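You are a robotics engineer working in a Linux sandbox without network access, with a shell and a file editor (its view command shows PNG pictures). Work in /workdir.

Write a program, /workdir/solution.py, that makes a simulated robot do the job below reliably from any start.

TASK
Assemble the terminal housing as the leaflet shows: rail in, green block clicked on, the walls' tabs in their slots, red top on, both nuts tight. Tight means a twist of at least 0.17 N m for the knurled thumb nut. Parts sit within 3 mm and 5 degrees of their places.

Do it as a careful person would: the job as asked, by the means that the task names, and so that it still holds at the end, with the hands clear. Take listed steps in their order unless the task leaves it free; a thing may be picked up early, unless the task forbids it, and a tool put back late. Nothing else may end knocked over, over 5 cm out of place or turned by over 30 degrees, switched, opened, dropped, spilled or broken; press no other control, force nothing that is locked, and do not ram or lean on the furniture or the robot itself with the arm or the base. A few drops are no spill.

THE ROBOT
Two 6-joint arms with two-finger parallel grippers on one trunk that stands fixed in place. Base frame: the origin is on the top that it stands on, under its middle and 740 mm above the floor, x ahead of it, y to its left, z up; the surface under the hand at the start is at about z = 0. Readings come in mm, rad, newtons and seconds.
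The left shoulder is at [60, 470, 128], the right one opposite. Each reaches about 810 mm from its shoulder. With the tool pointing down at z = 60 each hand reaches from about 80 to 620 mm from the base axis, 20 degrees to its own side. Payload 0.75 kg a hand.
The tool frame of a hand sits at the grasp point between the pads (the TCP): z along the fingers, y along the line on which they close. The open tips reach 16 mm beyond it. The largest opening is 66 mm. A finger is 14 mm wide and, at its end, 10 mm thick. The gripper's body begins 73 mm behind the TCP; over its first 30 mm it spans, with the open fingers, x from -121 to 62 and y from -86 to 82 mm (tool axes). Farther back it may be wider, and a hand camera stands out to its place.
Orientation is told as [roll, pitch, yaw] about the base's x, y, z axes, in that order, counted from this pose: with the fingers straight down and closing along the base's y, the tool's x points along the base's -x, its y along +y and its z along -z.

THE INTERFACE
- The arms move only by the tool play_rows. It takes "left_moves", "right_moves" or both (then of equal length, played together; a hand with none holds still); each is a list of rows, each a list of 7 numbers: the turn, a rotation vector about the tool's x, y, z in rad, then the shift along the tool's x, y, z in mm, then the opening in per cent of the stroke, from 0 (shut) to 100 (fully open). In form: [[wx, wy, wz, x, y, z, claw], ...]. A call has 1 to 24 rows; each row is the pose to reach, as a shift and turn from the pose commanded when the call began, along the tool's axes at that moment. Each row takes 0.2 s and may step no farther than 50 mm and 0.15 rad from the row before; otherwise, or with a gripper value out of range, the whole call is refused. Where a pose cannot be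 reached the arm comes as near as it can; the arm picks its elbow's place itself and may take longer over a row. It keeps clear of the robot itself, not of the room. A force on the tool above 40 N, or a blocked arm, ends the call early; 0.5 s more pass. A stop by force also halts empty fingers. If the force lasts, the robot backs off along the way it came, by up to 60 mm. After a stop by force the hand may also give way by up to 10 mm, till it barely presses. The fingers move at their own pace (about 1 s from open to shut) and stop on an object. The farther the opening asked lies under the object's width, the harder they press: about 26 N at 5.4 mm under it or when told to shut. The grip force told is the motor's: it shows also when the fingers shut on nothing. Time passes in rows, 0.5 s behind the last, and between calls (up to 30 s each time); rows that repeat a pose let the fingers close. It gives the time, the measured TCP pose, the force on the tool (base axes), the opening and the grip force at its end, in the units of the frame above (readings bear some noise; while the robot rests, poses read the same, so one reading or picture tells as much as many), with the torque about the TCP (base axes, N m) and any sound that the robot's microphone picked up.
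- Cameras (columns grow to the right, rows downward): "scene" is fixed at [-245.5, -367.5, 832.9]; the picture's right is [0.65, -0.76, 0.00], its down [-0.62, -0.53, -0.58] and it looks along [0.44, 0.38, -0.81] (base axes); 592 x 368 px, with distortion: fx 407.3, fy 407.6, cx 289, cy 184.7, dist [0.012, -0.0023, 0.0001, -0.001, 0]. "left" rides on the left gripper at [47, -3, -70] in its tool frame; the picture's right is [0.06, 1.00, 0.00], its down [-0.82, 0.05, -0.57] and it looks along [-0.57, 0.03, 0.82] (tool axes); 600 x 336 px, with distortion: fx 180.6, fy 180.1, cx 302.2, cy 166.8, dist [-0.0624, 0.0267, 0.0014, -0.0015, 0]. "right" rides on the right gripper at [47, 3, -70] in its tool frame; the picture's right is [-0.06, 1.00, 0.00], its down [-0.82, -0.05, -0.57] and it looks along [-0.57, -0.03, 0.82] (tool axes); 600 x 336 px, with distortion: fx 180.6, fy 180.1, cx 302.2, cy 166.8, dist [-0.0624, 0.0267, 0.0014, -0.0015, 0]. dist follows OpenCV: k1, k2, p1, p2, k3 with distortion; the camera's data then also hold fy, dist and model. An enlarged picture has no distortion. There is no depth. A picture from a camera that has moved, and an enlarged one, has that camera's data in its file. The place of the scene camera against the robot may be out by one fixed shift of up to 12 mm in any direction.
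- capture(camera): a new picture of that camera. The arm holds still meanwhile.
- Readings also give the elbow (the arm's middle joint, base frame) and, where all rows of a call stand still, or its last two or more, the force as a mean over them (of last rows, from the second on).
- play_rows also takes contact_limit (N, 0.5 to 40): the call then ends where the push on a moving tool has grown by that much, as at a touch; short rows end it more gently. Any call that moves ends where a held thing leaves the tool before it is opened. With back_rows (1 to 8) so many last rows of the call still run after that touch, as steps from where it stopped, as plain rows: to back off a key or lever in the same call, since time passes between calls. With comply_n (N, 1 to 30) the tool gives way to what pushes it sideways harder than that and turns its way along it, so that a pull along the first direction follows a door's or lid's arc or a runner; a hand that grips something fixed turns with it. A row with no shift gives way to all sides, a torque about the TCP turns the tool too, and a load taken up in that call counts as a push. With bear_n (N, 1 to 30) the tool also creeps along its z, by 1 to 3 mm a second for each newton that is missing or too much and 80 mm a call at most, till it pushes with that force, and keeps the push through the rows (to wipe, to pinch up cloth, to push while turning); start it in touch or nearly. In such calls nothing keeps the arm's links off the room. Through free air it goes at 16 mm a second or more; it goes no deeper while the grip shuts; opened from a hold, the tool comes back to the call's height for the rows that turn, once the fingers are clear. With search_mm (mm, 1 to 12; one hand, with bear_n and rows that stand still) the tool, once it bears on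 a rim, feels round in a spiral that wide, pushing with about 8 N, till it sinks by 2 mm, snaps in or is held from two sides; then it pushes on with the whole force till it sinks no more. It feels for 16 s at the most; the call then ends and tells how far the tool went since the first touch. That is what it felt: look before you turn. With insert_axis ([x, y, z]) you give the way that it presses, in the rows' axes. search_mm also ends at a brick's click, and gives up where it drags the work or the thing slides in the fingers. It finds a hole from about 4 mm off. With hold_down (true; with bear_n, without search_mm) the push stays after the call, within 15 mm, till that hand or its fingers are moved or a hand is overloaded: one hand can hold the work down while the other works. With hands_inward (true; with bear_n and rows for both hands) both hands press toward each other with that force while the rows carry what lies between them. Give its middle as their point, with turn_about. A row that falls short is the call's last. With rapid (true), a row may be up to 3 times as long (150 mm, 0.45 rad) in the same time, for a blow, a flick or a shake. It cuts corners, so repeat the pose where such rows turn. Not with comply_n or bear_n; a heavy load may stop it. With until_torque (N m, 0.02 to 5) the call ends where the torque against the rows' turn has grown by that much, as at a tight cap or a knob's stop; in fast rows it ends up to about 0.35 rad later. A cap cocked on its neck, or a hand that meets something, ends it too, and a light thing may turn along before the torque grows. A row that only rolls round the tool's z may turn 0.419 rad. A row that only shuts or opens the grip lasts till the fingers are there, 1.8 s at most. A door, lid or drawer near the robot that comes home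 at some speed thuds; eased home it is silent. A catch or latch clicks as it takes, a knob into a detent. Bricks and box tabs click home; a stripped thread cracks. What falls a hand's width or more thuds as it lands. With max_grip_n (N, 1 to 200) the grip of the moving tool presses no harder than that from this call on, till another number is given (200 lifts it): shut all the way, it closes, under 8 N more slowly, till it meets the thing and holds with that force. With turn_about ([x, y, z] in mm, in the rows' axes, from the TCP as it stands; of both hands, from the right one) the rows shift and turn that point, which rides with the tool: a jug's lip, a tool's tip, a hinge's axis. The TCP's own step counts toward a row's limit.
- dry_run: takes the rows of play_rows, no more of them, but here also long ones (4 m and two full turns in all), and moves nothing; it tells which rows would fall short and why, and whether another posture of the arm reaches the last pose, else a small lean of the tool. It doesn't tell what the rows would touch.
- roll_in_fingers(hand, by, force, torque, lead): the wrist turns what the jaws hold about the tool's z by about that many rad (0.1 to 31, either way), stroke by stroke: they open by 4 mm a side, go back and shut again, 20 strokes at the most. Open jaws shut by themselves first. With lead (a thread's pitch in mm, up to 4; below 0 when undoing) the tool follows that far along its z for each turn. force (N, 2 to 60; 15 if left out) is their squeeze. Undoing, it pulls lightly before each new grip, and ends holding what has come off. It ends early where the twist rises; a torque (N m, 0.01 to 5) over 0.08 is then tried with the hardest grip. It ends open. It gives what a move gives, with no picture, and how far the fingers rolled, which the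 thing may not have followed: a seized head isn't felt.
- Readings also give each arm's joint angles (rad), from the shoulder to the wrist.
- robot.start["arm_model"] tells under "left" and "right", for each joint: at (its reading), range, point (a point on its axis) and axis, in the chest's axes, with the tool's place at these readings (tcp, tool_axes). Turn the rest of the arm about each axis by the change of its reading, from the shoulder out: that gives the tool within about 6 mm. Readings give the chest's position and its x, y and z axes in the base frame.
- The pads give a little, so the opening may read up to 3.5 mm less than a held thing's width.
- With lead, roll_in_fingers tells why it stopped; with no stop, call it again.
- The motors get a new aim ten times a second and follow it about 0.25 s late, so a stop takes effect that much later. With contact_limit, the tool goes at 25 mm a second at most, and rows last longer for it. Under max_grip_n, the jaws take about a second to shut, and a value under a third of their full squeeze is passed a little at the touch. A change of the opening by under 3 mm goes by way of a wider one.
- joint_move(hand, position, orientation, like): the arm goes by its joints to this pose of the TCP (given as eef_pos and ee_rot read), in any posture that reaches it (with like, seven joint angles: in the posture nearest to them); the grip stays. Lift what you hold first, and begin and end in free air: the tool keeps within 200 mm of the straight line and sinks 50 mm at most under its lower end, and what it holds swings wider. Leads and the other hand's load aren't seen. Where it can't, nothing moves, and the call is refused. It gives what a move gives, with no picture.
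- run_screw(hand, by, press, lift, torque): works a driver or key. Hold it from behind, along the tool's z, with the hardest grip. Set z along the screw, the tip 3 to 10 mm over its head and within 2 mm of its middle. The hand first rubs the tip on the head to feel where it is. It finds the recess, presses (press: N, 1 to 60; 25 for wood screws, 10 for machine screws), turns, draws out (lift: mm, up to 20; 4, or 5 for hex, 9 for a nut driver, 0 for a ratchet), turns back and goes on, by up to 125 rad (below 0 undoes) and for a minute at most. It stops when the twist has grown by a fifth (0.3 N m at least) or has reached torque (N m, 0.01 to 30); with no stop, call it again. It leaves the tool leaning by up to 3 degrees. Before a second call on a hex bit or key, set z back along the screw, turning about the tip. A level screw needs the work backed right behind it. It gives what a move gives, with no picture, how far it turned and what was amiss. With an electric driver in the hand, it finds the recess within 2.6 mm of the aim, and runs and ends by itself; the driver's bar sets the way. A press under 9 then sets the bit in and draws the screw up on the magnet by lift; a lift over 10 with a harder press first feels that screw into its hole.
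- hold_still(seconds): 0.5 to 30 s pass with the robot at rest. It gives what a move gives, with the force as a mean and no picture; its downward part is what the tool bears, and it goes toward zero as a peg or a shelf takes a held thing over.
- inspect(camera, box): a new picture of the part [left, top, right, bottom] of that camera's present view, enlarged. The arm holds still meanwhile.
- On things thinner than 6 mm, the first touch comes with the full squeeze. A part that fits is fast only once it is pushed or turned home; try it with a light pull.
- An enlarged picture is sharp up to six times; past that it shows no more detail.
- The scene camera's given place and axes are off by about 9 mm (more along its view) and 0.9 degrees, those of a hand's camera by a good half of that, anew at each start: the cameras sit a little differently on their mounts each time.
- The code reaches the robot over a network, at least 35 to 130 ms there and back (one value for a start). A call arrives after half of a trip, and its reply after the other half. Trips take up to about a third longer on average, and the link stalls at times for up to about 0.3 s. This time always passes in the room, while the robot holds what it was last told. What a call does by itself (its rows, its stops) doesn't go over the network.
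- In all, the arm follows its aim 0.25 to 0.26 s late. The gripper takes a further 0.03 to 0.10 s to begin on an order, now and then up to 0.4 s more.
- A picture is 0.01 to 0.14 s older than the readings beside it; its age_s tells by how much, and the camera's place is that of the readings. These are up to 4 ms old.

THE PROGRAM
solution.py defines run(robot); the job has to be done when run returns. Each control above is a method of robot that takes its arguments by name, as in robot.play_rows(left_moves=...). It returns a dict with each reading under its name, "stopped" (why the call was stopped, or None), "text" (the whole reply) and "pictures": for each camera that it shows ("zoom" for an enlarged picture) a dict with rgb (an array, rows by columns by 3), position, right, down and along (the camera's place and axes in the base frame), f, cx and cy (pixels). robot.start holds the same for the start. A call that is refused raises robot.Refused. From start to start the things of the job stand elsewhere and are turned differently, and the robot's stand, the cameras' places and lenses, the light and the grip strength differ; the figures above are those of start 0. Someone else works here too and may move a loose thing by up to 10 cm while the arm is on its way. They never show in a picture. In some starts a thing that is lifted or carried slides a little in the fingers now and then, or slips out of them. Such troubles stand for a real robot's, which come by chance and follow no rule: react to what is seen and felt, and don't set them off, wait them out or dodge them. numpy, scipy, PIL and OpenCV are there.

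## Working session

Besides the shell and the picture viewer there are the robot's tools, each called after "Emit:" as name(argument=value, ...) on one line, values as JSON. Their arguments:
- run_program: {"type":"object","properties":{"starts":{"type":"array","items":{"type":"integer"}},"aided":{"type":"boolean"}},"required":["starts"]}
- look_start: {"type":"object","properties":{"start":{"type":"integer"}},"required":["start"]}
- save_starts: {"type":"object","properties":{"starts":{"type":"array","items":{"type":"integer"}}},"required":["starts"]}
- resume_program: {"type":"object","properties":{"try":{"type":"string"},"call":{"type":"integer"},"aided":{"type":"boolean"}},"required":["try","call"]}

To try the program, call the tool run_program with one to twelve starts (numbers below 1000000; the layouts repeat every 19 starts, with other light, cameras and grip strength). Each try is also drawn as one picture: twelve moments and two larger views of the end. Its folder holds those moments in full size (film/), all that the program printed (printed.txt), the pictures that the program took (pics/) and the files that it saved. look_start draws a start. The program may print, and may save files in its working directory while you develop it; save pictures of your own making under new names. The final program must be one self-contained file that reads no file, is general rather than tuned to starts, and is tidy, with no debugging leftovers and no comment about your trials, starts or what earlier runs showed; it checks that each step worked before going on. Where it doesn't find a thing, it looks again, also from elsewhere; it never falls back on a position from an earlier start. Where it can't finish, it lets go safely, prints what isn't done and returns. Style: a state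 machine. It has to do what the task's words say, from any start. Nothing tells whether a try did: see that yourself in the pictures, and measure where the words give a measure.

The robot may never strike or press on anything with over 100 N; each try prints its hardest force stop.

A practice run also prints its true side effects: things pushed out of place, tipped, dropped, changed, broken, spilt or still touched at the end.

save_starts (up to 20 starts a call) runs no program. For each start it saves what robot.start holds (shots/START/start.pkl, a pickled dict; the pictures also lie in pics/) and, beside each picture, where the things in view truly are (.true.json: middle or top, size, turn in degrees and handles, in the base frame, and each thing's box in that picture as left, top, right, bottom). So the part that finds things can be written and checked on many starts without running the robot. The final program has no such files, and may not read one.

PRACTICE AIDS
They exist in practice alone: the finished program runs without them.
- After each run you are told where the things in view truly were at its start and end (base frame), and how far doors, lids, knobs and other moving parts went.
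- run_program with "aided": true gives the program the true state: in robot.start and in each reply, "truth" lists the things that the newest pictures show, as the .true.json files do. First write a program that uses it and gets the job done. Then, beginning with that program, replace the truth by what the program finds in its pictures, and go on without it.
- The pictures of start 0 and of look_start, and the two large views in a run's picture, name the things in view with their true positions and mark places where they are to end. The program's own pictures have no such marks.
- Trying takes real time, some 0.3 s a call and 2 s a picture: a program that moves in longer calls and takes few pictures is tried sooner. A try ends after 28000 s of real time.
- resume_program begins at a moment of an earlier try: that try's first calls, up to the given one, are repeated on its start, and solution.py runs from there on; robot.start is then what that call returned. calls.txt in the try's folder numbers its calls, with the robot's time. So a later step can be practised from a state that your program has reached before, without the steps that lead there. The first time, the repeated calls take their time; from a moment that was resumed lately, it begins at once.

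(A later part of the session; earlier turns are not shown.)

```bash
cd /workdir && cat src/d_arm.py src/f_motion.py src/h_plan.py
```

```text
# --------------------------------------------------------------------------- the arms
# Joints run from the waist to the wrist's roll and count the same way in both arms.

JOINT_AXES = (2, 1, 1, 2, 1, 2)
LINKS = np.array([[0, 0, 0], [0, 0, 0], [59.55, 0, 300], [0, 0, 300], [0, 0, 0], [0, 0, 199.7]])
JOINT_RANGE = np.array([[-2.6, -1.6, 0.45, -2.9, 0.3, -2.95], [2.6, 1.17, 2.9, 2.9, 2.13, 2.95]])
COMPLIANCE = np.array([3.0, 2.4, 3.8, 8.0, 6.0, 15.0]) * 1e-3     # rad per N m
FRICTION = np.array([4.3, 10.0, 8.0, 2.5, 2.7, 4.7]) * 1e-3       # how far a joint trails its aim
STROKE = 66.0         # the gripper's widest opening
TIP = 16.0            # how far the fingertips reach beyond the TCP


class Blocked(Exception):
    """A move ended early."""


class Link:
    """Calls the robot and keeps its newest readings."""

    def __init__(self, robot):
        self.robot, self.readings, self.sounds = robot, robot.start, []

    def move(self, control, **arguments):
        self.readings = getattr(self.robot, control)(**arguments)
        self.sounds += [line for line in self.readings["text"].splitlines() if line.startswith("heard")]
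        return self.readings

    def picture(self, camera, box):
        return self.robot.inspect(camera=camera, box=[int(round(b)) for b in box])["pictures"]["zoom"]


class Arm:
    """An arm with its hand camera. `q` is what the motors read; the links truly stand at q + offsets."""

    def __init__(self, link, name):
        self.link, self.name = link, name
        start = link.robot.start
        self.shoulder = np.add(start["arm_model"][name]["point"][1], start["chest position"])
        self.lens = {key: start["pictures"][name][key] for key in ("f", "cx", "cy", "dist")}
        self.lens["size"] = np.array(start["pictures"][name]["rgb"].shape[1::-1])
        self.given_mount = inv(self.read_pose()) @ camera_pose(start["pictures"][name])
        self.mount, self.offsets, self.gains = self.given_mount, np.zeros(6), np.ones(3)
        self.aim = self.q                 # the joints last commanded
        self.engaged = False              # after a stop, the aim is only roughly known
        self.trim = np.zeros((2, 6))      # learnt extra lead of each joint, going down and going up
        self.idle_twists = []             # the wrist's friction, as felt in turns with nothing held
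        self.claw = 100.0
        self.held = None

    def reading(self, key):
        return self.link.readings[f"{self.name}_{key}"]

    def read_pose(self):
        return pose(self.reading("eef_pos"), Rotation.from_euler("xyz", self.reading("ee_rot")).as_matrix() @ TOOL_DOWN)

    @property
    def q(self):
        return self.solve(self.read_pose())

    @property
    def width(self):
        return self.reading("gripper_width")

    @property
    def twist(self):
        """The torque with which the wrist turns clockwise, seen along the tool, its own friction included."""
        return -float(self.read_pose()[:3, 2] @ self.reading("wrist_torque"))

    def frames(self, q):
        """The six joints' frames; the last is the tool's."""
        q = np.asarray(q, float)
        T, frames = pose(self.shoulder), []
        for k, (axis, reach) in enumerate(zip(JOINT_AXES, LINKS)):
            i, j = (axis + 1) % 3, (axis + 2) % 3
            step = np.tile(pose(reach), q.shape[:-1] + (1, 1))
            step[..., i, i] = step[..., j, j] = np.cos(q[..., k])
            step[..., j, i], step[..., i, j] = np.sin(q[..., k]), -np.sin(q[..., k])
            T = T @ step
            frames.append(T)
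        return np.stack(frames, axis=-3)

    def solve(self, T):
        """The joints for a tool pose, elbow up; the arm is stretched where the pose is too far."""
        wrist = T[:3, 3] - LINKS[5, 2] * T[:3, 2] - self.shoulder
        upper, fore, kink = np.linalg.norm(LINKS[2]), LINKS[3, 2], math.atan2(LINKS[2, 0], LINKS[2, 2])
        waist = math.atan2(wrist[1], wrist[0])
        bend = math.acos(np.clip((wrist @ wrist - upper ** 2 - fore ** 2) / (2 * upper * fore), -1, 1))
        shoulder = (math.atan2(math.hypot(*wrist[:2]), wrist[2]) - kink
                    - math.atan2(fore * math.sin(bend), upper + fore * math.cos(bend)))
        M = (rot(Z * waist) @ rot(Y * (shoulder + bend + kink))).T @ T[:3, :3]
        return np.array([waist, shoulder, bend + kink, math.atan2(M[1, 2], M[0, 2]),
                         math.acos(np.clip(M[2, 2], -1, 1)), math.atan2(M[2, 1], -M[2, 0])])

    def tool(self, q=None):
        """The tool's true pose."""
        return self.frames((self.q if q is None else q) + self.offsets)[..., 5, :, :]

    def joints_for(self, T, spare=0.0):
        """The readings at which the tool truly has this pose, or None out of reach."""
        true = self.solve(T)
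        q = true - self.offsets
        fits = true[2] > JOINT_RANGE[0, 2] and (q > JOINT_RANGE[0] + spare).all() and (q < JOINT_RANGE[1] - spare).all()
        return q if fits else None

    def jacobian(self, q):
        """The tool's twist, in its own axes, for each joint's turn."""
        frames = inv(self.frames(q)[5]) @ self.frames(q)
        axes = frames[np.arange(6), :3, JOINT_AXES]
        return np.r_[np.cross(frames[:, :3, 3], axes).T, axes.T]

    def camera_slopes(self, q):
        """The camera's twist for a change of the joint offsets and of the mount."""
        return np.c_[adjoint(inv(self.mount)) @ self.jacobian(q + self.offsets), np.eye(6)]

    def sag(self, q):
        """How far the arm's weight turns each joint from its aim."""
        frames = self.frames(q)
        origins, axes = frames[:, :3, 3], frames[np.arange(6), :3, JOINT_AXES]
        torque = np.zeros(6)
        for borne_by, place, mass in ((2, origins[1:3].mean(0), 0.8), (3, origins[2:4].mean(0), 0.75),
                                      (6, apply(frames[5], (-10, 0, -110)), 0.9)):
            torque[:borne_by] += (axes * np.cross(place - origins, -9.81e-3 * mass * Z)).sum(1)[:borne_by]
        return COMPLIANCE * torque

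    def aim_for(self, q, way):
        """The aim that brings each joint to q going this way (1 or -1), or leaves it at rest there (0)."""
        trim = self.trim.mean(axis=0) + way * (self.trim[1] - self.trim[0]) / 2
        return q - self.sag(q) + way * FRICTION + trim

    def learn(self, goal, way):
        """Adapts the leads to where the joints came to rest."""
        miss = np.clip(goal - self.q, -0.01, 0.01) * (np.abs(way) > 0.99)
        self.trim += miss * np.where([way < 0, way > 0], 0.35, 0.15)

    def engage(self):
        """Makes the commanded pose known again. The tool must be in free air."""
        if self.engaged:
            return
        self.trim -= self.trim.mean(axis=0)
        aim = self.aim_for(self.q, np.zeros(6))
        T = self.frames(aim)[5]
        self.link.move("joint_move", hand=self.name, position=T[:3, 3].tolist(),
                       orientation=Rotation.from_matrix(T[:3, :3] @ TOOL_DOWN).as_euler("xyz").tolist())
        self.aim, self.engaged = aim, True

    def play(self, aims, **options):
        """Commands these joint aims one after the other, in as many rows and calls as they need."""
        steps = [self.aim]
        for aim in aims:
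            change = to_twist(inv(self.frames(steps[-1])[5]) @ self.frames(aim)[5])
            count = 1 + int(max(np.linalg.norm(change[:3]) / 46, np.linalg.norm(change[3:]) / 0.135))
            steps += list(np.linspace(steps[-1], aim, count + 1)[1:])
        poses = self.frames(steps)[:, 5]
        first = 0
        while first < len(steps) - 1:
            left = len(steps) - 1 - first
            count = left if left <= 20 else min(20, left - 6)
            twists = [to_twist(inv(poses[first]) @ T) for T in poses[first + 1:first + count + 1]]
            rows = [[*map(float, t[3:]), *map(float, t[:3]), self.claw] for t in twists]
            reply = self.link.move("play_rows", **{self.name + "_moves": rows}, **options)
            first += count
            self.aim = steps[first]
            if reply["stopped"]:
                self.aim, self.engaged = self.q, False
                raise Blocked(reply["stopped"])
        return reply

    def follow(self, path, learn=True):
        """Runs through these joint readings, one for each row, and rests at the last."""
        path = np.array([self.q, *path])
        way, aims = np.zeros(6), []
        for k in range(1, len(path)):
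            ahead = path[min(k + 1, len(path) - 1)] - path[max(k - 3, 0)]
            way = np.where(np.abs(ahead) > 4e-4, np.sign(ahead), 0)
            aims.append(self.aim_for(path[k], way))
        self.play(aims + [aims[-1]] * 2 + [self.aim_for(path[-1], np.zeros(6))])
        if learn:
            self.learn(path[-1], way)

    def line(self, T, pace):
        """The joint readings along a straight way to this true pose, `pace` mm apart, or None."""
        here = self.tool()
        change = inv(here) @ T
        shift, turn = change[:3, 3], rotvec(change[:3, :3])
        count = 1 + int(max(np.linalg.norm(shift) / pace, np.linalg.norm(turn) / 0.1))
        path = [self.joints_for(here @ pose(shift * s, rot(turn * s)), -0.04) for s in np.arange(1, count + 1) / count]
        return None if any(q is None for q in path) or np.abs(np.diff([self.q] + path, axis=0)).max() > 0.5 else path

    def glide(self, T, pace=12.0, learn=True):
        path = self.line(T, pace)
        if path is None:
            raise Blocked("out of reach")
        self.follow(path, learn)

    def rise(self, height, pace=14.0):
        """Goes straight up by this much, or as far as the arm reaches."""
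        for share in (1.0, 0.7, 0.4):
            path = self.line(raised(self.tool(), share * height), pace) if height > 0 else None
            if path:
                return self.follow(path, learn=False)

    def relax(self):
        """Stops pushing."""
        self.follow([self.q], learn=False)

    def settle(self, T, tolerance, lever=50.0, depth=0.4, tries=10):
        """Pulls each joint a little harder, step by step, till the tool's pose is right: `lever` mm from
        the TCP it may be off by `tolerance` sideways, and along the tool by tolerance / depth."""
        goal = self.solve(T) - self.offsets
        slopes = self.jacobian(goal) * np.array([1, 1, depth, lever, lever, lever])[:, None]
        q, way, moved = self.q, np.zeros(6), np.zeros(6)
        for _ in range(tries):
            note("   settle", np.linalg.norm(slopes @ (goal - q)), (goal - q) * 1000)
            if np.linalg.norm(slopes @ (goal - q)) < tolerance:
                break
            step = np.clip(goal - q, -0.015, 0.015)
            wanted = np.sign(step) * (np.abs(step) * np.linalg.norm(slopes, axis=0) > 0.35 * tolerance)
            onward = self.aim + 0.8 * step + 0.15 * wanted * FRICTION * (moved * wanted < 5e-4)
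            aim = np.where(wanted == way, onward, self.aim_for(q + step, 0.6 * wanted))
            self.play([np.where(wanted == 0, self.aim, aim)] * 2)
            way, moved, q = np.where(wanted == 0, way, wanted), self.q - q, self.q
            lead = np.clip(self.aim - self.aim_for(q, way), -0.01, 0.01) * (moved * wanted > 8e-4)
            self.trim += lead * np.where([way < 0, way > 0], 0.5, 0.1)
        note("   settled", np.linalg.norm(slopes @ (goal - q)), _)

    def press(self, T, force, rows=3):
        """Aims at a true pose and, beyond it, pushes down with about this force."""
        goal = self.solve(T) - self.offsets
        torque = self.jacobian(goal)[:3].T @ T[:3, :3].T @ (-force * Z) / 1000
        aim = self.aim_for(goal, np.clip(torque / 0.15, -1, 1)) + COMPLIANCE * torque
        return self.play([*np.linspace(self.aim, aim, rows + 1)[1:], aim, aim])

    def roll(self, angle, pace=0.4, **options):
        """Turns the wrist alone."""
        count = 1 + int(abs(angle) / pace)
        rows = [[0.0, 0.0, float(angle * k / count), 0.0, 0.0, 0.0, self.claw] for k in range(1, count + 1)]
        reply = self.link.move("play_rows", **{self.name + "_moves": rows}, **options)
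        self.aim = self.aim + angle * np.eye(6)[5]
        if reply["stopped"]:
            self.aim, self.engaged = self.q, False
        return reply["stopped"]

    def grip(self, width):
        """Opens the fingers to this width; 0 shuts them with their full force."""
        self.claw = float(np.clip(100 * width / STROKE, 0, 100))
        self.play([self.aim] * 2)

# --------------------------------------------------------------------------- getting about
# The arms are rows of spheres (x, y, z, radius); the things are convex solids.

HAND_SPHERES = np.array([[0, -60, -108, 32], [0, 60, -108, 32], [0, 0, -118, 45], [40, 0, -92, 27],
                         [-55, 0, -108, 35], [-98, 0, -102, 30], [0, 0, -160, 45], [0, 0, -200, 45]], float)
FINGER_SPHERES = np.array([[3, 5, 11, 5], [6, 7, 1, 7], [9, 10, -12, 9], [12, 14, -29, 12], [16, 18, -52, 17]], float)
MAST_SPHERES = np.array([[0, 0, 15, 55], [-125, 0, 670, 110]] + [[-150 * s, 0, 50 + 500 * s, 32]
                                                                 for s in np.linspace(0, 1, 14)])
SIGHT = 7 * DEG       # the clear part of a hand camera's view lies this far from the tool's z


def sphere_gap(spheres, others):
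    """For each set of spheres, its least distance to the others."""
    apart = np.linalg.norm(spheres[:, :, None, :3] - others[:, :3], axis=-1)
    return (apart - spheres[:, :, None, 3] - others[:, 3]).min(axis=(1, 2))


class Mover:
    """Finds ways that keep an arm and its load off the things, the mast and the other arm."""

    def __init__(self, scene):
        self.scene = scene
        self.random = np.random.default_rng(1)

    @staticmethod
    def spheres(arm, qs, width, load=None):
        """The spheres of an arm's fingers, load, hand and links at each of these readings."""
        fingers = [(FINGER_SPHERES + (0, width / 2, 0, 0)) * (i, j, 1, 1) for i in (-1, 1) for j in (-1, 1)]
        carried = [] if load is None else [np.c_[load.reshape(-1, 3), np.full(load.size // 3, 2.0)]]
        local = np.concatenate(fingers + carried + [HAND_SPHERES])
        frames = arm.frames(np.atleast_2d(qs) + arm.offsets)
        places = [np.einsum("nij,kj->nki", frames[:, 5, :3, :3], local[:, :3]) + frames[:, None, 5, :3, 3]]
        for first, second in ((3, 2), (2, 1)):
            share = np.array([0.2, 0.4, 0.6, 0.8, 1.0])[:, None]
            places.append(frames[:, None, first, :3, 3] * (1 - share) + frames[:, None, second, :3, 3] * share)
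        radii = np.r_[local[:, 3], np.full(5, 42.0), np.full(5, 55.0)]
        return np.concatenate([np.concatenate(places, axis=1), np.tile(radii[:, None], (len(frames), 1, 1))], axis=2)

    @staticmethod
    def load(arm):
        """Points on what the hand holds, in the tool's frame."""
        if arm.held is None:
            return None
        corners = apply(arm.held.hold, arm.held.shape.corners)
        return np.linspace(corners[:4], corners[4:], 5)

    def room(self, arm, qs, width, load=None, ignore=(), other_q=None):
        """At each of these readings, the least gap to anything; `other_q` False leaves out the other arm."""
        spheres, scene = self.spheres(arm, qs, width, load), self.scene
        gaps = [sphere_gap(spheres, MAST_SPHERES) - 10,
                sphere_gap(spheres[:, :-8], np.array([[*arm.shoulder, 70], [*arm.shoulder[:2], 30, 75]]))]
        solids = [moved_planes(scene.place(part), part.shape.solids) for part in scene.parts
                  if not (part.lost or part.arm or part in ignore)]
        if solids:
            gaps.append((distance_to(spheres[..., :3], np.concatenate(solids)) - spheres[..., 3]).min(axis=1))
        if other_q is not False:
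            other = scene.other(arm)
            theirs = self.spheres(other, other.q if other_q is None else other_q, other.width, self.load(other))[0]
            gaps.append(sphere_gap(spheres, theirs) - 10)
        return np.min(gaps, axis=0)

    def _rows(self, arm, corners, pace):
        """Readings along the lines between these corners, about `pace` mm apart."""
        rows = []
        for a, b in zip(corners, corners[1:]):
            tools = arm.frames(np.linspace(a, b, 5))[:, 5]
            length = np.linalg.norm(np.diff(tools[:, :3, 3], axis=0), axis=1).sum()
            rows += list(np.linspace(a, b, 2 + int(max(length / pace, np.abs(b - a).max() * 330 / pace)))[1:])
        return np.array(rows)

    def _free(self, arm, corners, margin, floor):
        rows = np.r_[[corners[0]], self._rows(arm, corners, 25.0)]
        load = self.load(arm)
        room = self.room(arm, rows, arm.width, load)
        spheres = self.spheres(arm, rows, arm.width, load)
        height = (spheres[..., 2] - spheres[..., 3])[:, :-5].min(axis=1)
        steps = np.arange(len(rows))
        ok = True
        for values, wanted in ((room, margin), (height, floor)):
            allowed = np.minimum(wanted, np.minimum(values[0] + 3 * steps, values[-1] + 3 * steps[::-1]) - 2)
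            ok = ok and (values >= allowed).all()
        return ok

    def _via(self, arm, q):
        """Some pose near this one, higher up and nearer to the shoulder."""
        T = arm.tool(q)
        inward = unit((arm.shoulder - T[:3, 3]) * (1, 1, 0))
        shift = self.random.uniform((0, -0.2, -0.5), (1, 1, 0.5)) @ [Z, inward, np.cross(Z, inward)]
        return arm.joints_for(pose(shift * self.random.choice([60, 120, 220])) @ T)

    def route(self, arm, goal, margin=18.0, floor=40.0):
        start = arm.q
        if self._free(arm, [start, goal], margin, floor):
            return [start, goal]
        ways = []
        for shares in [(0.5,), (0.0,), (1.0,), (0.0, 1.0), (0.2, 0.8), (0.0, 0.5, 1.0)] * 25:
            vias = [self._via(arm, start + s * (goal - start)) for s in shares]
            if all(via is not None for via in vias):
                ways.append([start, *vias, goal])
        ways.sort(key=lambda way: np.linalg.norm(np.diff(way, axis=0)[:, :3], axis=1).sum())
        return next((way for way in ways if self._free(arm, way, margin, floor)), None)

    def go(self, arm, goal, **clearances):
        """Takes the arm to these readings; tells whether there was a way."""
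        arm.engage()
        way = self.route(arm, goal, **clearances)
        if way is not None:
            rows = self._rows(arm, way, 28.0 if arm.held else 38.0)
            padded = np.r_[[arm.q] * 2, rows, [goal] * 2]
            arm.follow((padded[:-2] + 2 * padded[1:-1] + padded[2:])[1:] / 4)
        return way is not None

    def rest(self, arm):
        """Takes the arm to its own side, out of the other's way."""
        height = 320.0 if self.scene.leaflet.lost else 250.0
        for x, side in ((290, 0.85), (250, 1.0), (200, 0.7), (250, 1.3)):
            q = arm.joints_for(pose((x, side * arm.shoulder[1], height), TOOL_DOWN))
            if q is not None and self.room(arm, q, arm.width)[0] > 35 and self.go(arm, q, floor=height - 140):
                return True
        return False

    def bring(self, arm, goal, then=(), **clearances):
        """As go, but first sends the other arm off if it is in the way here or at the readings that follow."""
        other = self.scene.other(arm)
        theirs = self.spheres(other, other.q, other.width, self.load(other))[0]
        if sphere_gap(self.spheres(arm, [goal, *then], arm.width, self.load(arm)), theirs).min() > 35:
            if self.go(arm, goal, **clearances):
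                return True
        self.rest(other)
        return self.go(arm, goal, **clearances)

    @staticmethod
    def aimed(arm, target, distance, bearing, elevation, roll=0.0):
        """The readings at which the hand's camera looks at a point along this bearing, or None."""
        sight = rot(Z * bearing) @ rot(Y * (elevation - math.pi / 2)) @ TOOL_DOWN @ rot(Z * roll)
        turn = sight @ rot(Y * SIGHT)
        return arm.joints_for(pose(target - distance * sight[:, 2] - turn @ arm.mount[:3, 3], turn), 0.05)
# --------------------------------------------------------------------------- what to hold where

# tip: where the fingertips go on the part; yaws: how the tool may be turned on it;
# width: what the fingers close on; opening: how wide they come and go.
Grasp = collections.namedtuple("Grasp", "tip yaws width opening")
GRASPS = {"rail": Grasp((0, 0, 3.5), (0, 180), 35.0, 50.0),
          "block": Grasp((0, 0, 13), (0, 180, 90, 270), 42.0, 58.0),
          "wall": Grasp((0, -21, 44), (0, 180), 2.0, 18.0),
          "top": Grasp((0, 0, 14.5), (0, 180), 15.5, 32.0),
          "nut": Grasp((0, 0, 4.5), range(0, 360, 30), 23.5, 38.0)}
# Where a part ends on the base, and how far above that it first meets what guides it.
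SEATS = {"rail": (flat(0, 0, 0, DECK), 64.0), "block": (flat(0, 0, 0, 26.5), 9.0),
         "wall": (flat(0, -23, 0, 8.0), 8.0), "top": (flat(0, 0, 0, 62.5), 9.5),
         "nut": (flat(STUD_X, 0, 0, 72.5), 7.5)}
CARRY = 98.0          # a part's underside this high clears everything but the leaflet
ROLL = 2.6            # the wrist turns a nut from minus this to plus this

# `seat` is None where the part is only brought to `stage`, for a better hold.
Plan = collections.namedtuple("Plan", "cost arm part hold seat stage")


class Planner:
    """Chooses the hand and the hold that bring a part to its seat, by way of the table if need be."""

    def __init__(self, scene, mover):
        self.scene, self.mover = scene, mover
        self.random = np.random.default_rng(2)

    @staticmethod
    def holds(kind):
        """The part's poses in the tool's frame, each with how far the tool leans."""
        grasp = GRASPS[kind]
        for lean, yaw in itertools.product((0, 14, -14, 28, -28), grasp.yaws):
            tip = np.add(grasp.tip, 7 * abs(math.sin(lean * DEG)) * Z)
            yield inv(pose(tip, rot(Z * yaw * DEG) @ TOOL_DOWN @ rot(Y * lean * DEG)) @ pose(-TIP * Z)), abs(lean)

    def seats(self, kind):
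        """The free seats for a part of this kind, in every way that it may be turned."""
        taken = [part.seat[:2, 3] for part in self.scene.parts if part.kind == kind and part.seat is not None]
        seats = [seat for seat in (SEATS[kind][0], HALF_TURN @ SEATS[kind][0])
                 if all(np.linalg.norm(seat[:2, 3] - other) > 20 for other in taken)]
        return [seat @ flat(0, 0, yaw * DEG) for seat in seats for yaw in (range(0, 360, 45) if kind == "nut" else [0])]

    def strain(self, arm, part, place, hold, least_room=1.5, roll=0.0, spare=0.06):
        """How awkward it is to come down on a part at this place; infinite where it can't be done."""
        tool = place @ inv(hold)
        qs = [arm.joints_for(raised(tool, s * (CARRY - place[2, 3])), spare) for s in (0, 0.3, 1)]
        if any(q is None for q in qs) or np.abs(qs[0] - qs[2]).max() > 1.0:
            return math.inf
        room = self.mover.room(arm, qs, GRASPS[part.kind].opening, ignore=[part], other_q=False).min()
        if room < least_room:
            return math.inf
        return 3 * max(0.0, 1.0 - qs[0][2]) + 0.1 * max(0.0, 12 - room) + 0.1 * abs(qs[0][5] - roll)

    def ending(self, arm, part, hold):
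        """The best seat for a part that is held like this, or None. A nut comes with the wrist turned back."""
        base, roll = self.scene.base.spot.place, -ROLL if part.kind == "nut" else 0.0
        spare = 0.0 if part.arm else 0.06
        cost, seat = min(((self.strain(arm, part, base @ seat, hold, -3.0, roll, spare), seat)
                          for seat in self.seats(part.kind)), key=lambda option: option[0])
        return Plan(cost, arm, part, hold, seat, None) if cost < math.inf else None

    def endings(self, part, chance):
        """For each arm and hold, the best seat and what it costs, with up to `chance` added by lot."""
        found = []
        for arm, (hold, lean) in itertools.product(self.scene.arms, self.holds(part.kind)):
            plan = self.ending(arm, part, hold) if lean <= (0 if part.kind == "nut" else 14) else None
            if plan:
                found.append(plan._replace(cost=plan.cost + 0.15 * lean + chance * self.random.random()))
        return found

    def direct(self, part, place, endings):
        plans = [plan._replace(cost=plan.cost + self.strain(plan.arm, part, place, plan.hold)) for plan in endings]
        return min((plan for plan in plans if plan.cost < math.inf), key=lambda plan: plan.cost, default=None)

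    def stages(self, part):
        """Free places on the table between the arms, those with most room first."""
        others = [other for other in self.scene.parts if other is not part and other.loose]
        solids = np.concatenate([moved_planes(self.scene.place(other), box_planes(*other.shape.corners[[0, -1]])[None])
                                 for other in others])
        outline = part.shape.point[::8] * (1, 1, 0) + 2 * Z
        found = []
        for x, y, yaw in itertools.product(range(110, 441, 30), range(-210, 211, 30),
                                           [0] if part.kind == "nut" else range(0, 360, 45)):
            place = flat(x, y, yaw * DEG)
            points = apply(place, outline)
            room = min(distance_to(points, solids).min(), np.linalg.norm(points, axis=1).min() - 60)
            if room > 18:
                found.append((min(room, 45) - 0.1 * abs(y) - 0.1 * abs(x - 220), place))
        return [place for _, place in sorted(found, key=lambda option: -option[0])]

    def relay(self, part, endings):
        """A plan that brings the part to where a direct plan can take it."""
        starts = [Plan(self.strain(arm, part, self.scene.place(part), hold) + 0.05 * lean, arm, part, hold, None, None)
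                  for arm, (hold, lean) in itertools.product(self.scene.arms, self.holds(part.kind))]
        starts = sorted((plan for plan in starts if plan.cost < math.inf), key=lambda plan: plan.cost)[:8]
        plans = []
        for stage in self.stages(part)[:300] if starts and endings else ():
            first = min((plan._replace(cost=plan.cost + self.strain(plan.arm, part, stage, plan.hold), stage=stage)
                         for plan in starts), key=lambda plan: plan.cost)
            second = self.direct(part, stage, endings) if first.cost < math.inf else None
            if second:
                plans.append(first._replace(cost=first.cost + second.cost + 4))
            if len(plans) == 10:
                break
        return min(plans, key=lambda plan: plan.cost, default=None)

    def put_down(self, part):
        """A plan that stands a held part on the table, or None."""
        plans = (Plan(self.strain(part.arm, part, stage, part.hold), part.arm, part, part.hold, None, stage)
                 for stage in self.stages(part))
        return next((plan for plan in plans if plan.cost < math.inf), None)

    def plan(self, parts, chance):
        """The best plan for any one of these parts, or None. With some chance, a lesser one may win."""
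        endings = {part: self.endings(part, chance) for part in parts}
        plans = [self.direct(part, self.scene.place(part), endings[part]) for part in parts]
        if not any(plan and plan.cost < 5 + chance for plan in plans):
            plans += [self.relay(part, endings[part]) for part in parts]
        return min(filter(None, plans), key=lambda plan: plan.cost, default=None)

    def over_stud(self, arm, seat, height=0.0):
        """The tool's pose for a hold of the nut at this seat, with the wrist turned back."""
        tips = apply(self.scene.base.spot.place @ seat, (6.0 + height) * Z)
        return arm.tool(np.r_[(arm.solve(pose(tips + TIP * Z, TOOL_DOWN)) - arm.offsets)[:5], -ROLL])

    def nearest_hand(self, plan):
        """The plan with the arm that stretches least to its seat."""
        seat = self.scene.base.spot.place @ plan.seat
        return plan._replace(arm=min(self.scene.arms, key=lambda arm: np.linalg.norm(arm.shoulder - seat[:3, 3])))

    def watch_poses(self, plan):
        """Readings from which the other hand sees both the base and the part above its seat, best first."""
        scene, holder, watcher = self.scene, plan.arm, self.scene.other(plan.arm)
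        base = scene.base.spot.place
        place = raised(base @ plan.seat, SEATS[plan.part.kind][1] + 3)
        tool = place @ inv(plan.hold)
        works = [holder.solve(raised(tool, height)) - holder.offsets for height in (-10, CARRY - place[2, 3])]
        if plan.part.kind == "nut":
            works += [np.r_[works[0][:5], roll] for roll in np.linspace(-ROLL, ROLL, 8)]
        solids = [moved_planes(scene.place(part), part.shape.solids) for part in scene.parts
                  if not (part.lost or part is plan.part)]
        solids += [moved_planes(place, plan.part.shape.solids), moved_planes(tool, finger_solids(GRASPS[plan.part.kind].width))]
        solids, target = np.concatenate(solids), (base[:3, 3] + place[:3, 3]) / 2 + 25 * Z
        found = []
        for distance, bearing, elevation in itertools.product((330, 390, 470), range(0, 360, 20), (30, 42)):
            q = self.mover.aimed(watcher, target, distance, bearing * DEG, elevation * DEG)
            if q is None or min(self.mover.room(watcher, q, STROKE, other_q=work)[0] for work in works) < 30:
                continue
            eye, merit = (watcher.tool(q) @ watcher.mount)[:3, 3], elevation ** 0.5 / distance
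            for shape, at, power in ((plan.part.shape, place, 1.0), (scene.base.shape, base, 0.4)):
                _, _, probe, facing = shape.facing(apply(inv(at), eye))
                merit *= shape.weight[facing][~hidden(apply(at, probe[facing]), eye, solids)].sum() ** power
            found.append((merit / (1 + 0.03 * np.abs(q - watcher.q).sum()), q))
        return [q for _, q in sorted(found, key=lambda option: -option[0])]
```

```bash
cd /workdir && cat tmp/sum.py tmp/ed.py dev/harness.py tmp/rl.py; ls; ls -d */021* */020* 2>/dev/null | head -30
```

```text
import sys,glob,re
pat=sys.argv[2] if len(sys.argv)>2 else r'!!|Traceback|Error|tighten|thread|nudge|stage'
for d in sorted(glob.glob(f'/workdir/runs/{sys.argv[1]}*')):
    try: L=open(d+'/notes.txt').read().splitlines()
    except FileNotFoundError: continue
    print('##',d.split('/')[-1],L[-1][:60])
    for l in L:
        if re.search(pat,l): print('  ',l[:130])
def sub(path, old, new, count=1):
    path='/workdir/src/'+path
    s=open(path).read()
    assert s.count(old)>=1, (path, old)
    open(path,'w').write(s.replace(old,new,count))
def between(path, a, b, new):
    path='/workdir/src/'+path
    s=open(path).read()
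    i=s.index(a); j=s.index(b,i) if b else len(s)
    open(path,'w').write(s[:i]+new+s[j:])
import pickle,os,sys,json,time,traceback,numpy as np,cv2
import prog
from prog import *
np.set_printoptions(precision=1,suppress=True,linewidth=220)
CALLS=[0]
class Counting:
    def __init__(s,r): s._r=r; s.start=r.start; s.Refused=r.Refused
    def __getattr__(s,n):
        f=getattr(s._r,n)
        def g(**k):
            CALLS[0]+=1; r=f(**k)
            if 'truth' in r and r['truth']: TRUTH[0]=r['truth']
            return r
        return g
TRUTH=[None]
def fmt(w):
    if isinstance(w,(float,np.floating)): return '%.2f'%w
    if isinstance(w,(list,tuple)): return '['+' '.join(fmt(x) for x in w)+']'
    if isinstance(w,np.ndarray): return '['+' '.join('%.1f'%x for x in w.ravel())+']'
    return str(w)
LOG=[]
def note(*w):
    if w and w[0]=='!!' and not isinstance(w[2],(Setback,Blocked)): w=w+(traceback.format_exc(),)
    line=f'{CALLS[0]} '+' '.join(fmt(x) for x in w); LOG.append(line); open('notes.txt','a').write(line+'\n')
prog.note=note
def keep(look,wanted):
    if wanted: draw(look,f'look_{CALLS[0]:03d}.jpg')
prog.keep=keep
prog.Link.__getstate__=lambda s:{'readings':{k:v for k,v in s.readings.items() if k!='pictures'},'sounds':s.sounds}
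def draw(look,name):
    ims=[]
    for pic in look.fit.pictures:
        im=cv2.resize(np.clip(pic.rgb,0,255).astype(np.uint8)[:,:,::-1],None,fx=1.5,fy=1.5,interpolation=cv2.INTER_CUBIC)
        for b in look.fit.bodies:
            if not any(p is pic and x is b for p,x in look.fit.pairs): continue
            E=look.fit.edges(pic,b)
            if not len(E.pixel): continue
            o,c=E.match(pic,2.5)
            for u,oo,cc in zip(E.pixel,o,c):
                cv2.circle(im,tuple(int(x) for x in np.round(((u+.5)*1.5-.5)*16)),14,(0,255,0) if abs(oo)<1 and cc>.3 else (255,0,255),-1,cv2.LINE_AA,4)
        ims.append(im)
    cv2.imwrite(name,np.hstack(ims))
def checkpoint(job):
    look=job.__dict__.pop('look',None)
    if look: draw(look,f'look_{CALLS[0]:03d}.jpg')
    pickle.dump(job,open(f'ck_{CALLS[0]:03d}_{job.state.name}.pkl','wb'))
def start(robot,ck=None):
    r=Counting(robot)
    if ck:
        job=pickle.load(open(ck,'rb')); job.scene.arms[0].link.robot=r; CALLS[0]=int(os.path.basename(ck).split('_')[1])
        for p in job.scene.parts: p.shape=SHAPES[p.kind]
        return job
    return Job(r)
def drive(job,until=None):
    try:
        while job.state is not State.DONE:
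            job.step(); checkpoint(job)
            p=job.plan
            note('==',job.state.name,*( (p.part.kind,p.arm.name,p.cost,'stage' if p.seat is None else '') if p and job.state is State.FETCH else ()))
            if until and until(job): break
    except Exception:
        note(traceback.format_exc())
        if 'look' in job.__dict__: draw(job.look,f'look_{CALLS[0]:03d}.jpg')

_follow=Arm.follow
def follow(s,path,learn=True):
    s._q0=s.q; s._n=len(path); return _follow(s,path,learn)
_learn=Arm.learn
def learn(s,goal,way):
    open('moves.txt','a').write(json.dumps([s.name,s._n,s._q0.tolist(),goal.tolist(),s.q.tolist(),np.array(way,float).tolist(),s.aim_for(goal,way).tolist(),s.sag(goal).tolist()])+'\n'); _learn(s,goal,way)
Arm.follow=follow; Arm.learn=learn
import sys; sys.path.insert(0,'/workdir/dev')
from harness import *
import glob
prog.note=lambda *a:None
def loadck(f):
    job=pickle.load(open(f,'rb'))
    for p in job.scene.parts: p.shape=SHAPES[p.kind]
    return job
def shot(job,run,n):
    d=json.load(open(f'{run}/pics/{n:03d}_zoom.json')); d['rgb']=cv2.imread(f'{run}/pics/{n:03d}_zoom.png')[:,:,::-1]
    arm=min(job.scene.arms,key=lambda a:np.linalg.norm(apply(a.read_pose(),a.given_mount[:3,3])-d['position']))
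    return Shot(d,arm)
def pics(run): return sorted(int(os.path.basename(f)[:3]) for f in glob.glob(run+'/pics/*_zoom.json'))
def matching(job,run,arm):
    p=apply(arm.read_pose(),arm.given_mount[:3,3])
    return [n for n in pics(run) if np.linalg.norm(p-json.load(open(f'{run}/pics/{n:03d}_zoom.json'))['position'])<.6]
def shots_at(job,run,call):
    """the pictures of the inspect calls just before this call, by arm"""
    calls=[l.split() for l in open(run+'/calls.txt')]
    ins=[int(c[0]) for c in calls if c[3]=='inspect']; P=pics(run)
    return [shot(job,run,P[ins.index(c)]) for c in (call-1,call) if c in ins]
def overlay(look,s,parts,k=1.5):
    im=cv2.resize(np.clip(s.rgb,0,255).astype(np.uint8)[:,:,::-1],None,fx=k,fy=k,interpolation=cv2.INTER_CUBIC)
    for p in parts:
        E=look.fit.edges(s,look.bodies[p])
        if not len(E.pixel): continue
        o,c=E.match(s,3)
        for u,n,oo,cc,tt in zip(E.pixel,E.normal,o,c,E.tolerance):
            col=(0,255,0) if abs(oo)<tt and cc>.3 else (255,0,255) if cc>.3 else (255,255,0)
            cv2.circle(im,tuple(int(x) for x in np.round(((u+.5)*k-.5)*16)),18,col,-1,cv2.LINE_AA,4)
    return im
build.py
dev
old
pics
runs
shots
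solution.py
src
start0
tmp
runs/020_start102
runs/020_start103
runs/020_start104
runs/020_start105
runs/020_start106
runs/020_start107
runs/020_start108
runs/020_start98
runs/021_start109
runs/021_start110
runs/021_start111
runs/021_start112
runs/021_start113
runs/021_start114
runs/021_start115
runs/021_start116
runs/021_start117
runs/021_start118
runs/021_start119
runs/021_start120
```

```bash
cd /workdir && for d in runs/021_*; do echo "## $d"; grep -E " thread | stroke " $d/notes.txt | awk '{ if ($2=="thread") printf "\n  T %s %s %s |", $3,$4,$5; else printf " %s", $3 } END {print ""}' | tail -n +2; done; grep -n -B12 -A14 " thread " runs/021_start120/notes.txt | cut -c1-150 | grep -v settle | head -50
```

```text
## runs/021_start109
  T 6.10 5.12 5.64 | 5.59 4.76 3.94 3.08 2.28 1.46 0.69
  T 6.83 5.73 5.83 | 5.60 4.93 4.11 3.26 2.45 1.56 0.84
## runs/021_start110
  T 7.09 6.15 6.03 | 5.71 5.13 4.21 3.53 2.52 1.83 0.87
  T 6.08 5.53 5.69 | 6.69 6.23 5.59 4.79 4.06 3.12 2.41
## runs/021_start111
  T 6.21 5.10 5.20 | 5.79 4.86 4.03 3.20 2.50 1.60 0.76 0.56
  T 6.14 5.43 5.44 | 5.64 4.91 4.01 3.23 2.43 1.59 0.76
## runs/021_start112
  T 6.17 5.26 5.26 | 5.46 4.56 4.06 3.10 2.49 1.42 0.75
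  T 9.42 7.83 8.21 | 6.67 6.06 5.09 4.23 3.42 2.73 1.72 0.91
## runs/021_start113
  T 6.09 4.90 4.90 | 5.68 4.78 4.22 3.17 2.54 1.52 0.80
  T 6.63 5.28 5.28 | 5.82 5.00 4.27 3.51 2.64 1.82 0.92
## runs/021_start114
## runs/021_start115
  T 6.17 5.37 5.47 | 5.60 4.75 3.82 3.05 2.22 1.53 0.60
  T 6.76 6.37 6.47 | 6.51 5.82 4.98 4.00 3.40 2.54 1.89
## runs/021_start116
  T 7.45 6.84 7.31 | 6.04 5.01 4.45 3.51 3.20 2.31 1.60 1.23
  T 5.64 4.95 5.06 | 5.26 4.62 3.80 3.00 2.21 1.43 0.55
## runs/021_start117
  T 6.32 5.24 5.44 | 5.68 4.87 4.11 3.25 2.43 1.62 0.87
  T 6.46 5.18 5.28 | 5.64 4.71 4.14 3.07 2.54 1.38 0.72
## runs/021_start118
  T 6.40 5.61 5.59 | 5.46 4.66 3.78 2.99 1.99 1.25 0.36
  T 7.28 6.28 6.38 | 5.73 5.30 4.22 3.62 2.69 2.06 0.97
## runs/021_start119
  T 6.47 5.46 5.48 | 5.86 4.80 4.32 3.10 2.64 1.51 0.80
  T 6.88 6.10 6.06 | 5.76 4.78 3.76 3.06 2.15 1.46 0.55
## runs/021_start120
  T 6.25 5.47 5.57 | 5.79 4.92 4.22 3.58 2.65 1.99 0.83
  T 6.42 6.02 6.99 |
230-320 == BRING
231-321 hold nut 0.95 [-1.8 0.2 2.6 0.1 1.4 0.0]
232-326 relate nut 1 [92.4 88.4] [91.1 96.1] [0.2 1.0 2.0 -0.5 -0.4 -0.1] base [0.1 0.3 0.1]
233-326 == ALIGN
234-329 relate nut 1 [92.9 85.7] [95.7 100.0] [-0.2 -0.0 0.1 -0.4 -0.2 0.0] base [0.0 0.1 0.0]
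238-330 aligned [0.2 -0.5 0.2]
239-330 == INSERT
240-331 in 6.25 [0.9 -0.3]
241-331 == THREAD
242:334 thread 6.25 5.47 5.57 2.59
243-334 == SCREW
244-339 relate nut 1 [86.1 72.1] [100.0 99.5] [0.6 0.4 0.3 -0.1 -0.2 0.0] base [-0.3 0.7 -0.1]
247-342 stroke 5.79 21.70
248-343 == SCREW
249-348 relate nut 1 [87.4 72.9] [100.0 99.8] [0.6 0.4 -0.9 -0.1 -0.2 0.0] base [-0.3 -0.3 0.1]
253-351 stroke 4.92 23.00
254-352 == SCREW
255-357 relate nut 1 [89.0 72.0] [100.0 99.8] [0.6 0.4 -0.7 -0.0 -0.2 -0.0] base [-0.1 -0.1 -0.1]
--
360-484 relate nut 1 [93.4 96.6] [100.0 100.0] [0.8 0.9 1.2 -0.6 -0.4 0.2] base [-0.2 0.6 -0.2]
361-484 == ALIGN
362-487 relate nut 1 [95.4 98.2] [100.0 100.0] [0.1 -0.0 0.4 -0.7 -0.5 0.1] base [-0.0 0.2 -0.1]
368-490 aligned [0.1 -0.5 0.7]
369-490 == INSERT
370-491 in 6.41 [-0.3 -0.2]
371-491 == THREAD
372:494 thread 6.42 6.02 6.99 2.59
373-495 == CHOOSE
374-495 == BRING
375-496 hold nut 0.98 [-0.4 -0.4 -0.3 0.2 0.3 -0.0]
376-502 relate nut 1 [0.0 0.0] [100.0 100.0] [-0.2 -0.4 -4.0 -1.2 -0.7 0.0] base [0.0 0.0 0.0]
377-502 relate nut 3 [0.0 0.0] [100.0 100.0] [0.2 -1.2 -4.8 -2.6 -1.4 0.0] base [0.0 0.0 -0.0]
378-502 relate nut 6 [0.0 0.0] [100.0 100.0] [0.3 -1.3 -4.9 -2.7 -1.5 -0.0] base [0.0 0.0 -0.0]
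379-502 !! BRING the base does not show
380-502 == RECOVER
381-505 == CHOOSE
382-505 == SEARCH
383-508 locate base 0.00  
384-510 locate base 0.00  
385-519 locate base 0.00  
386-529 locate base 0.00  
```

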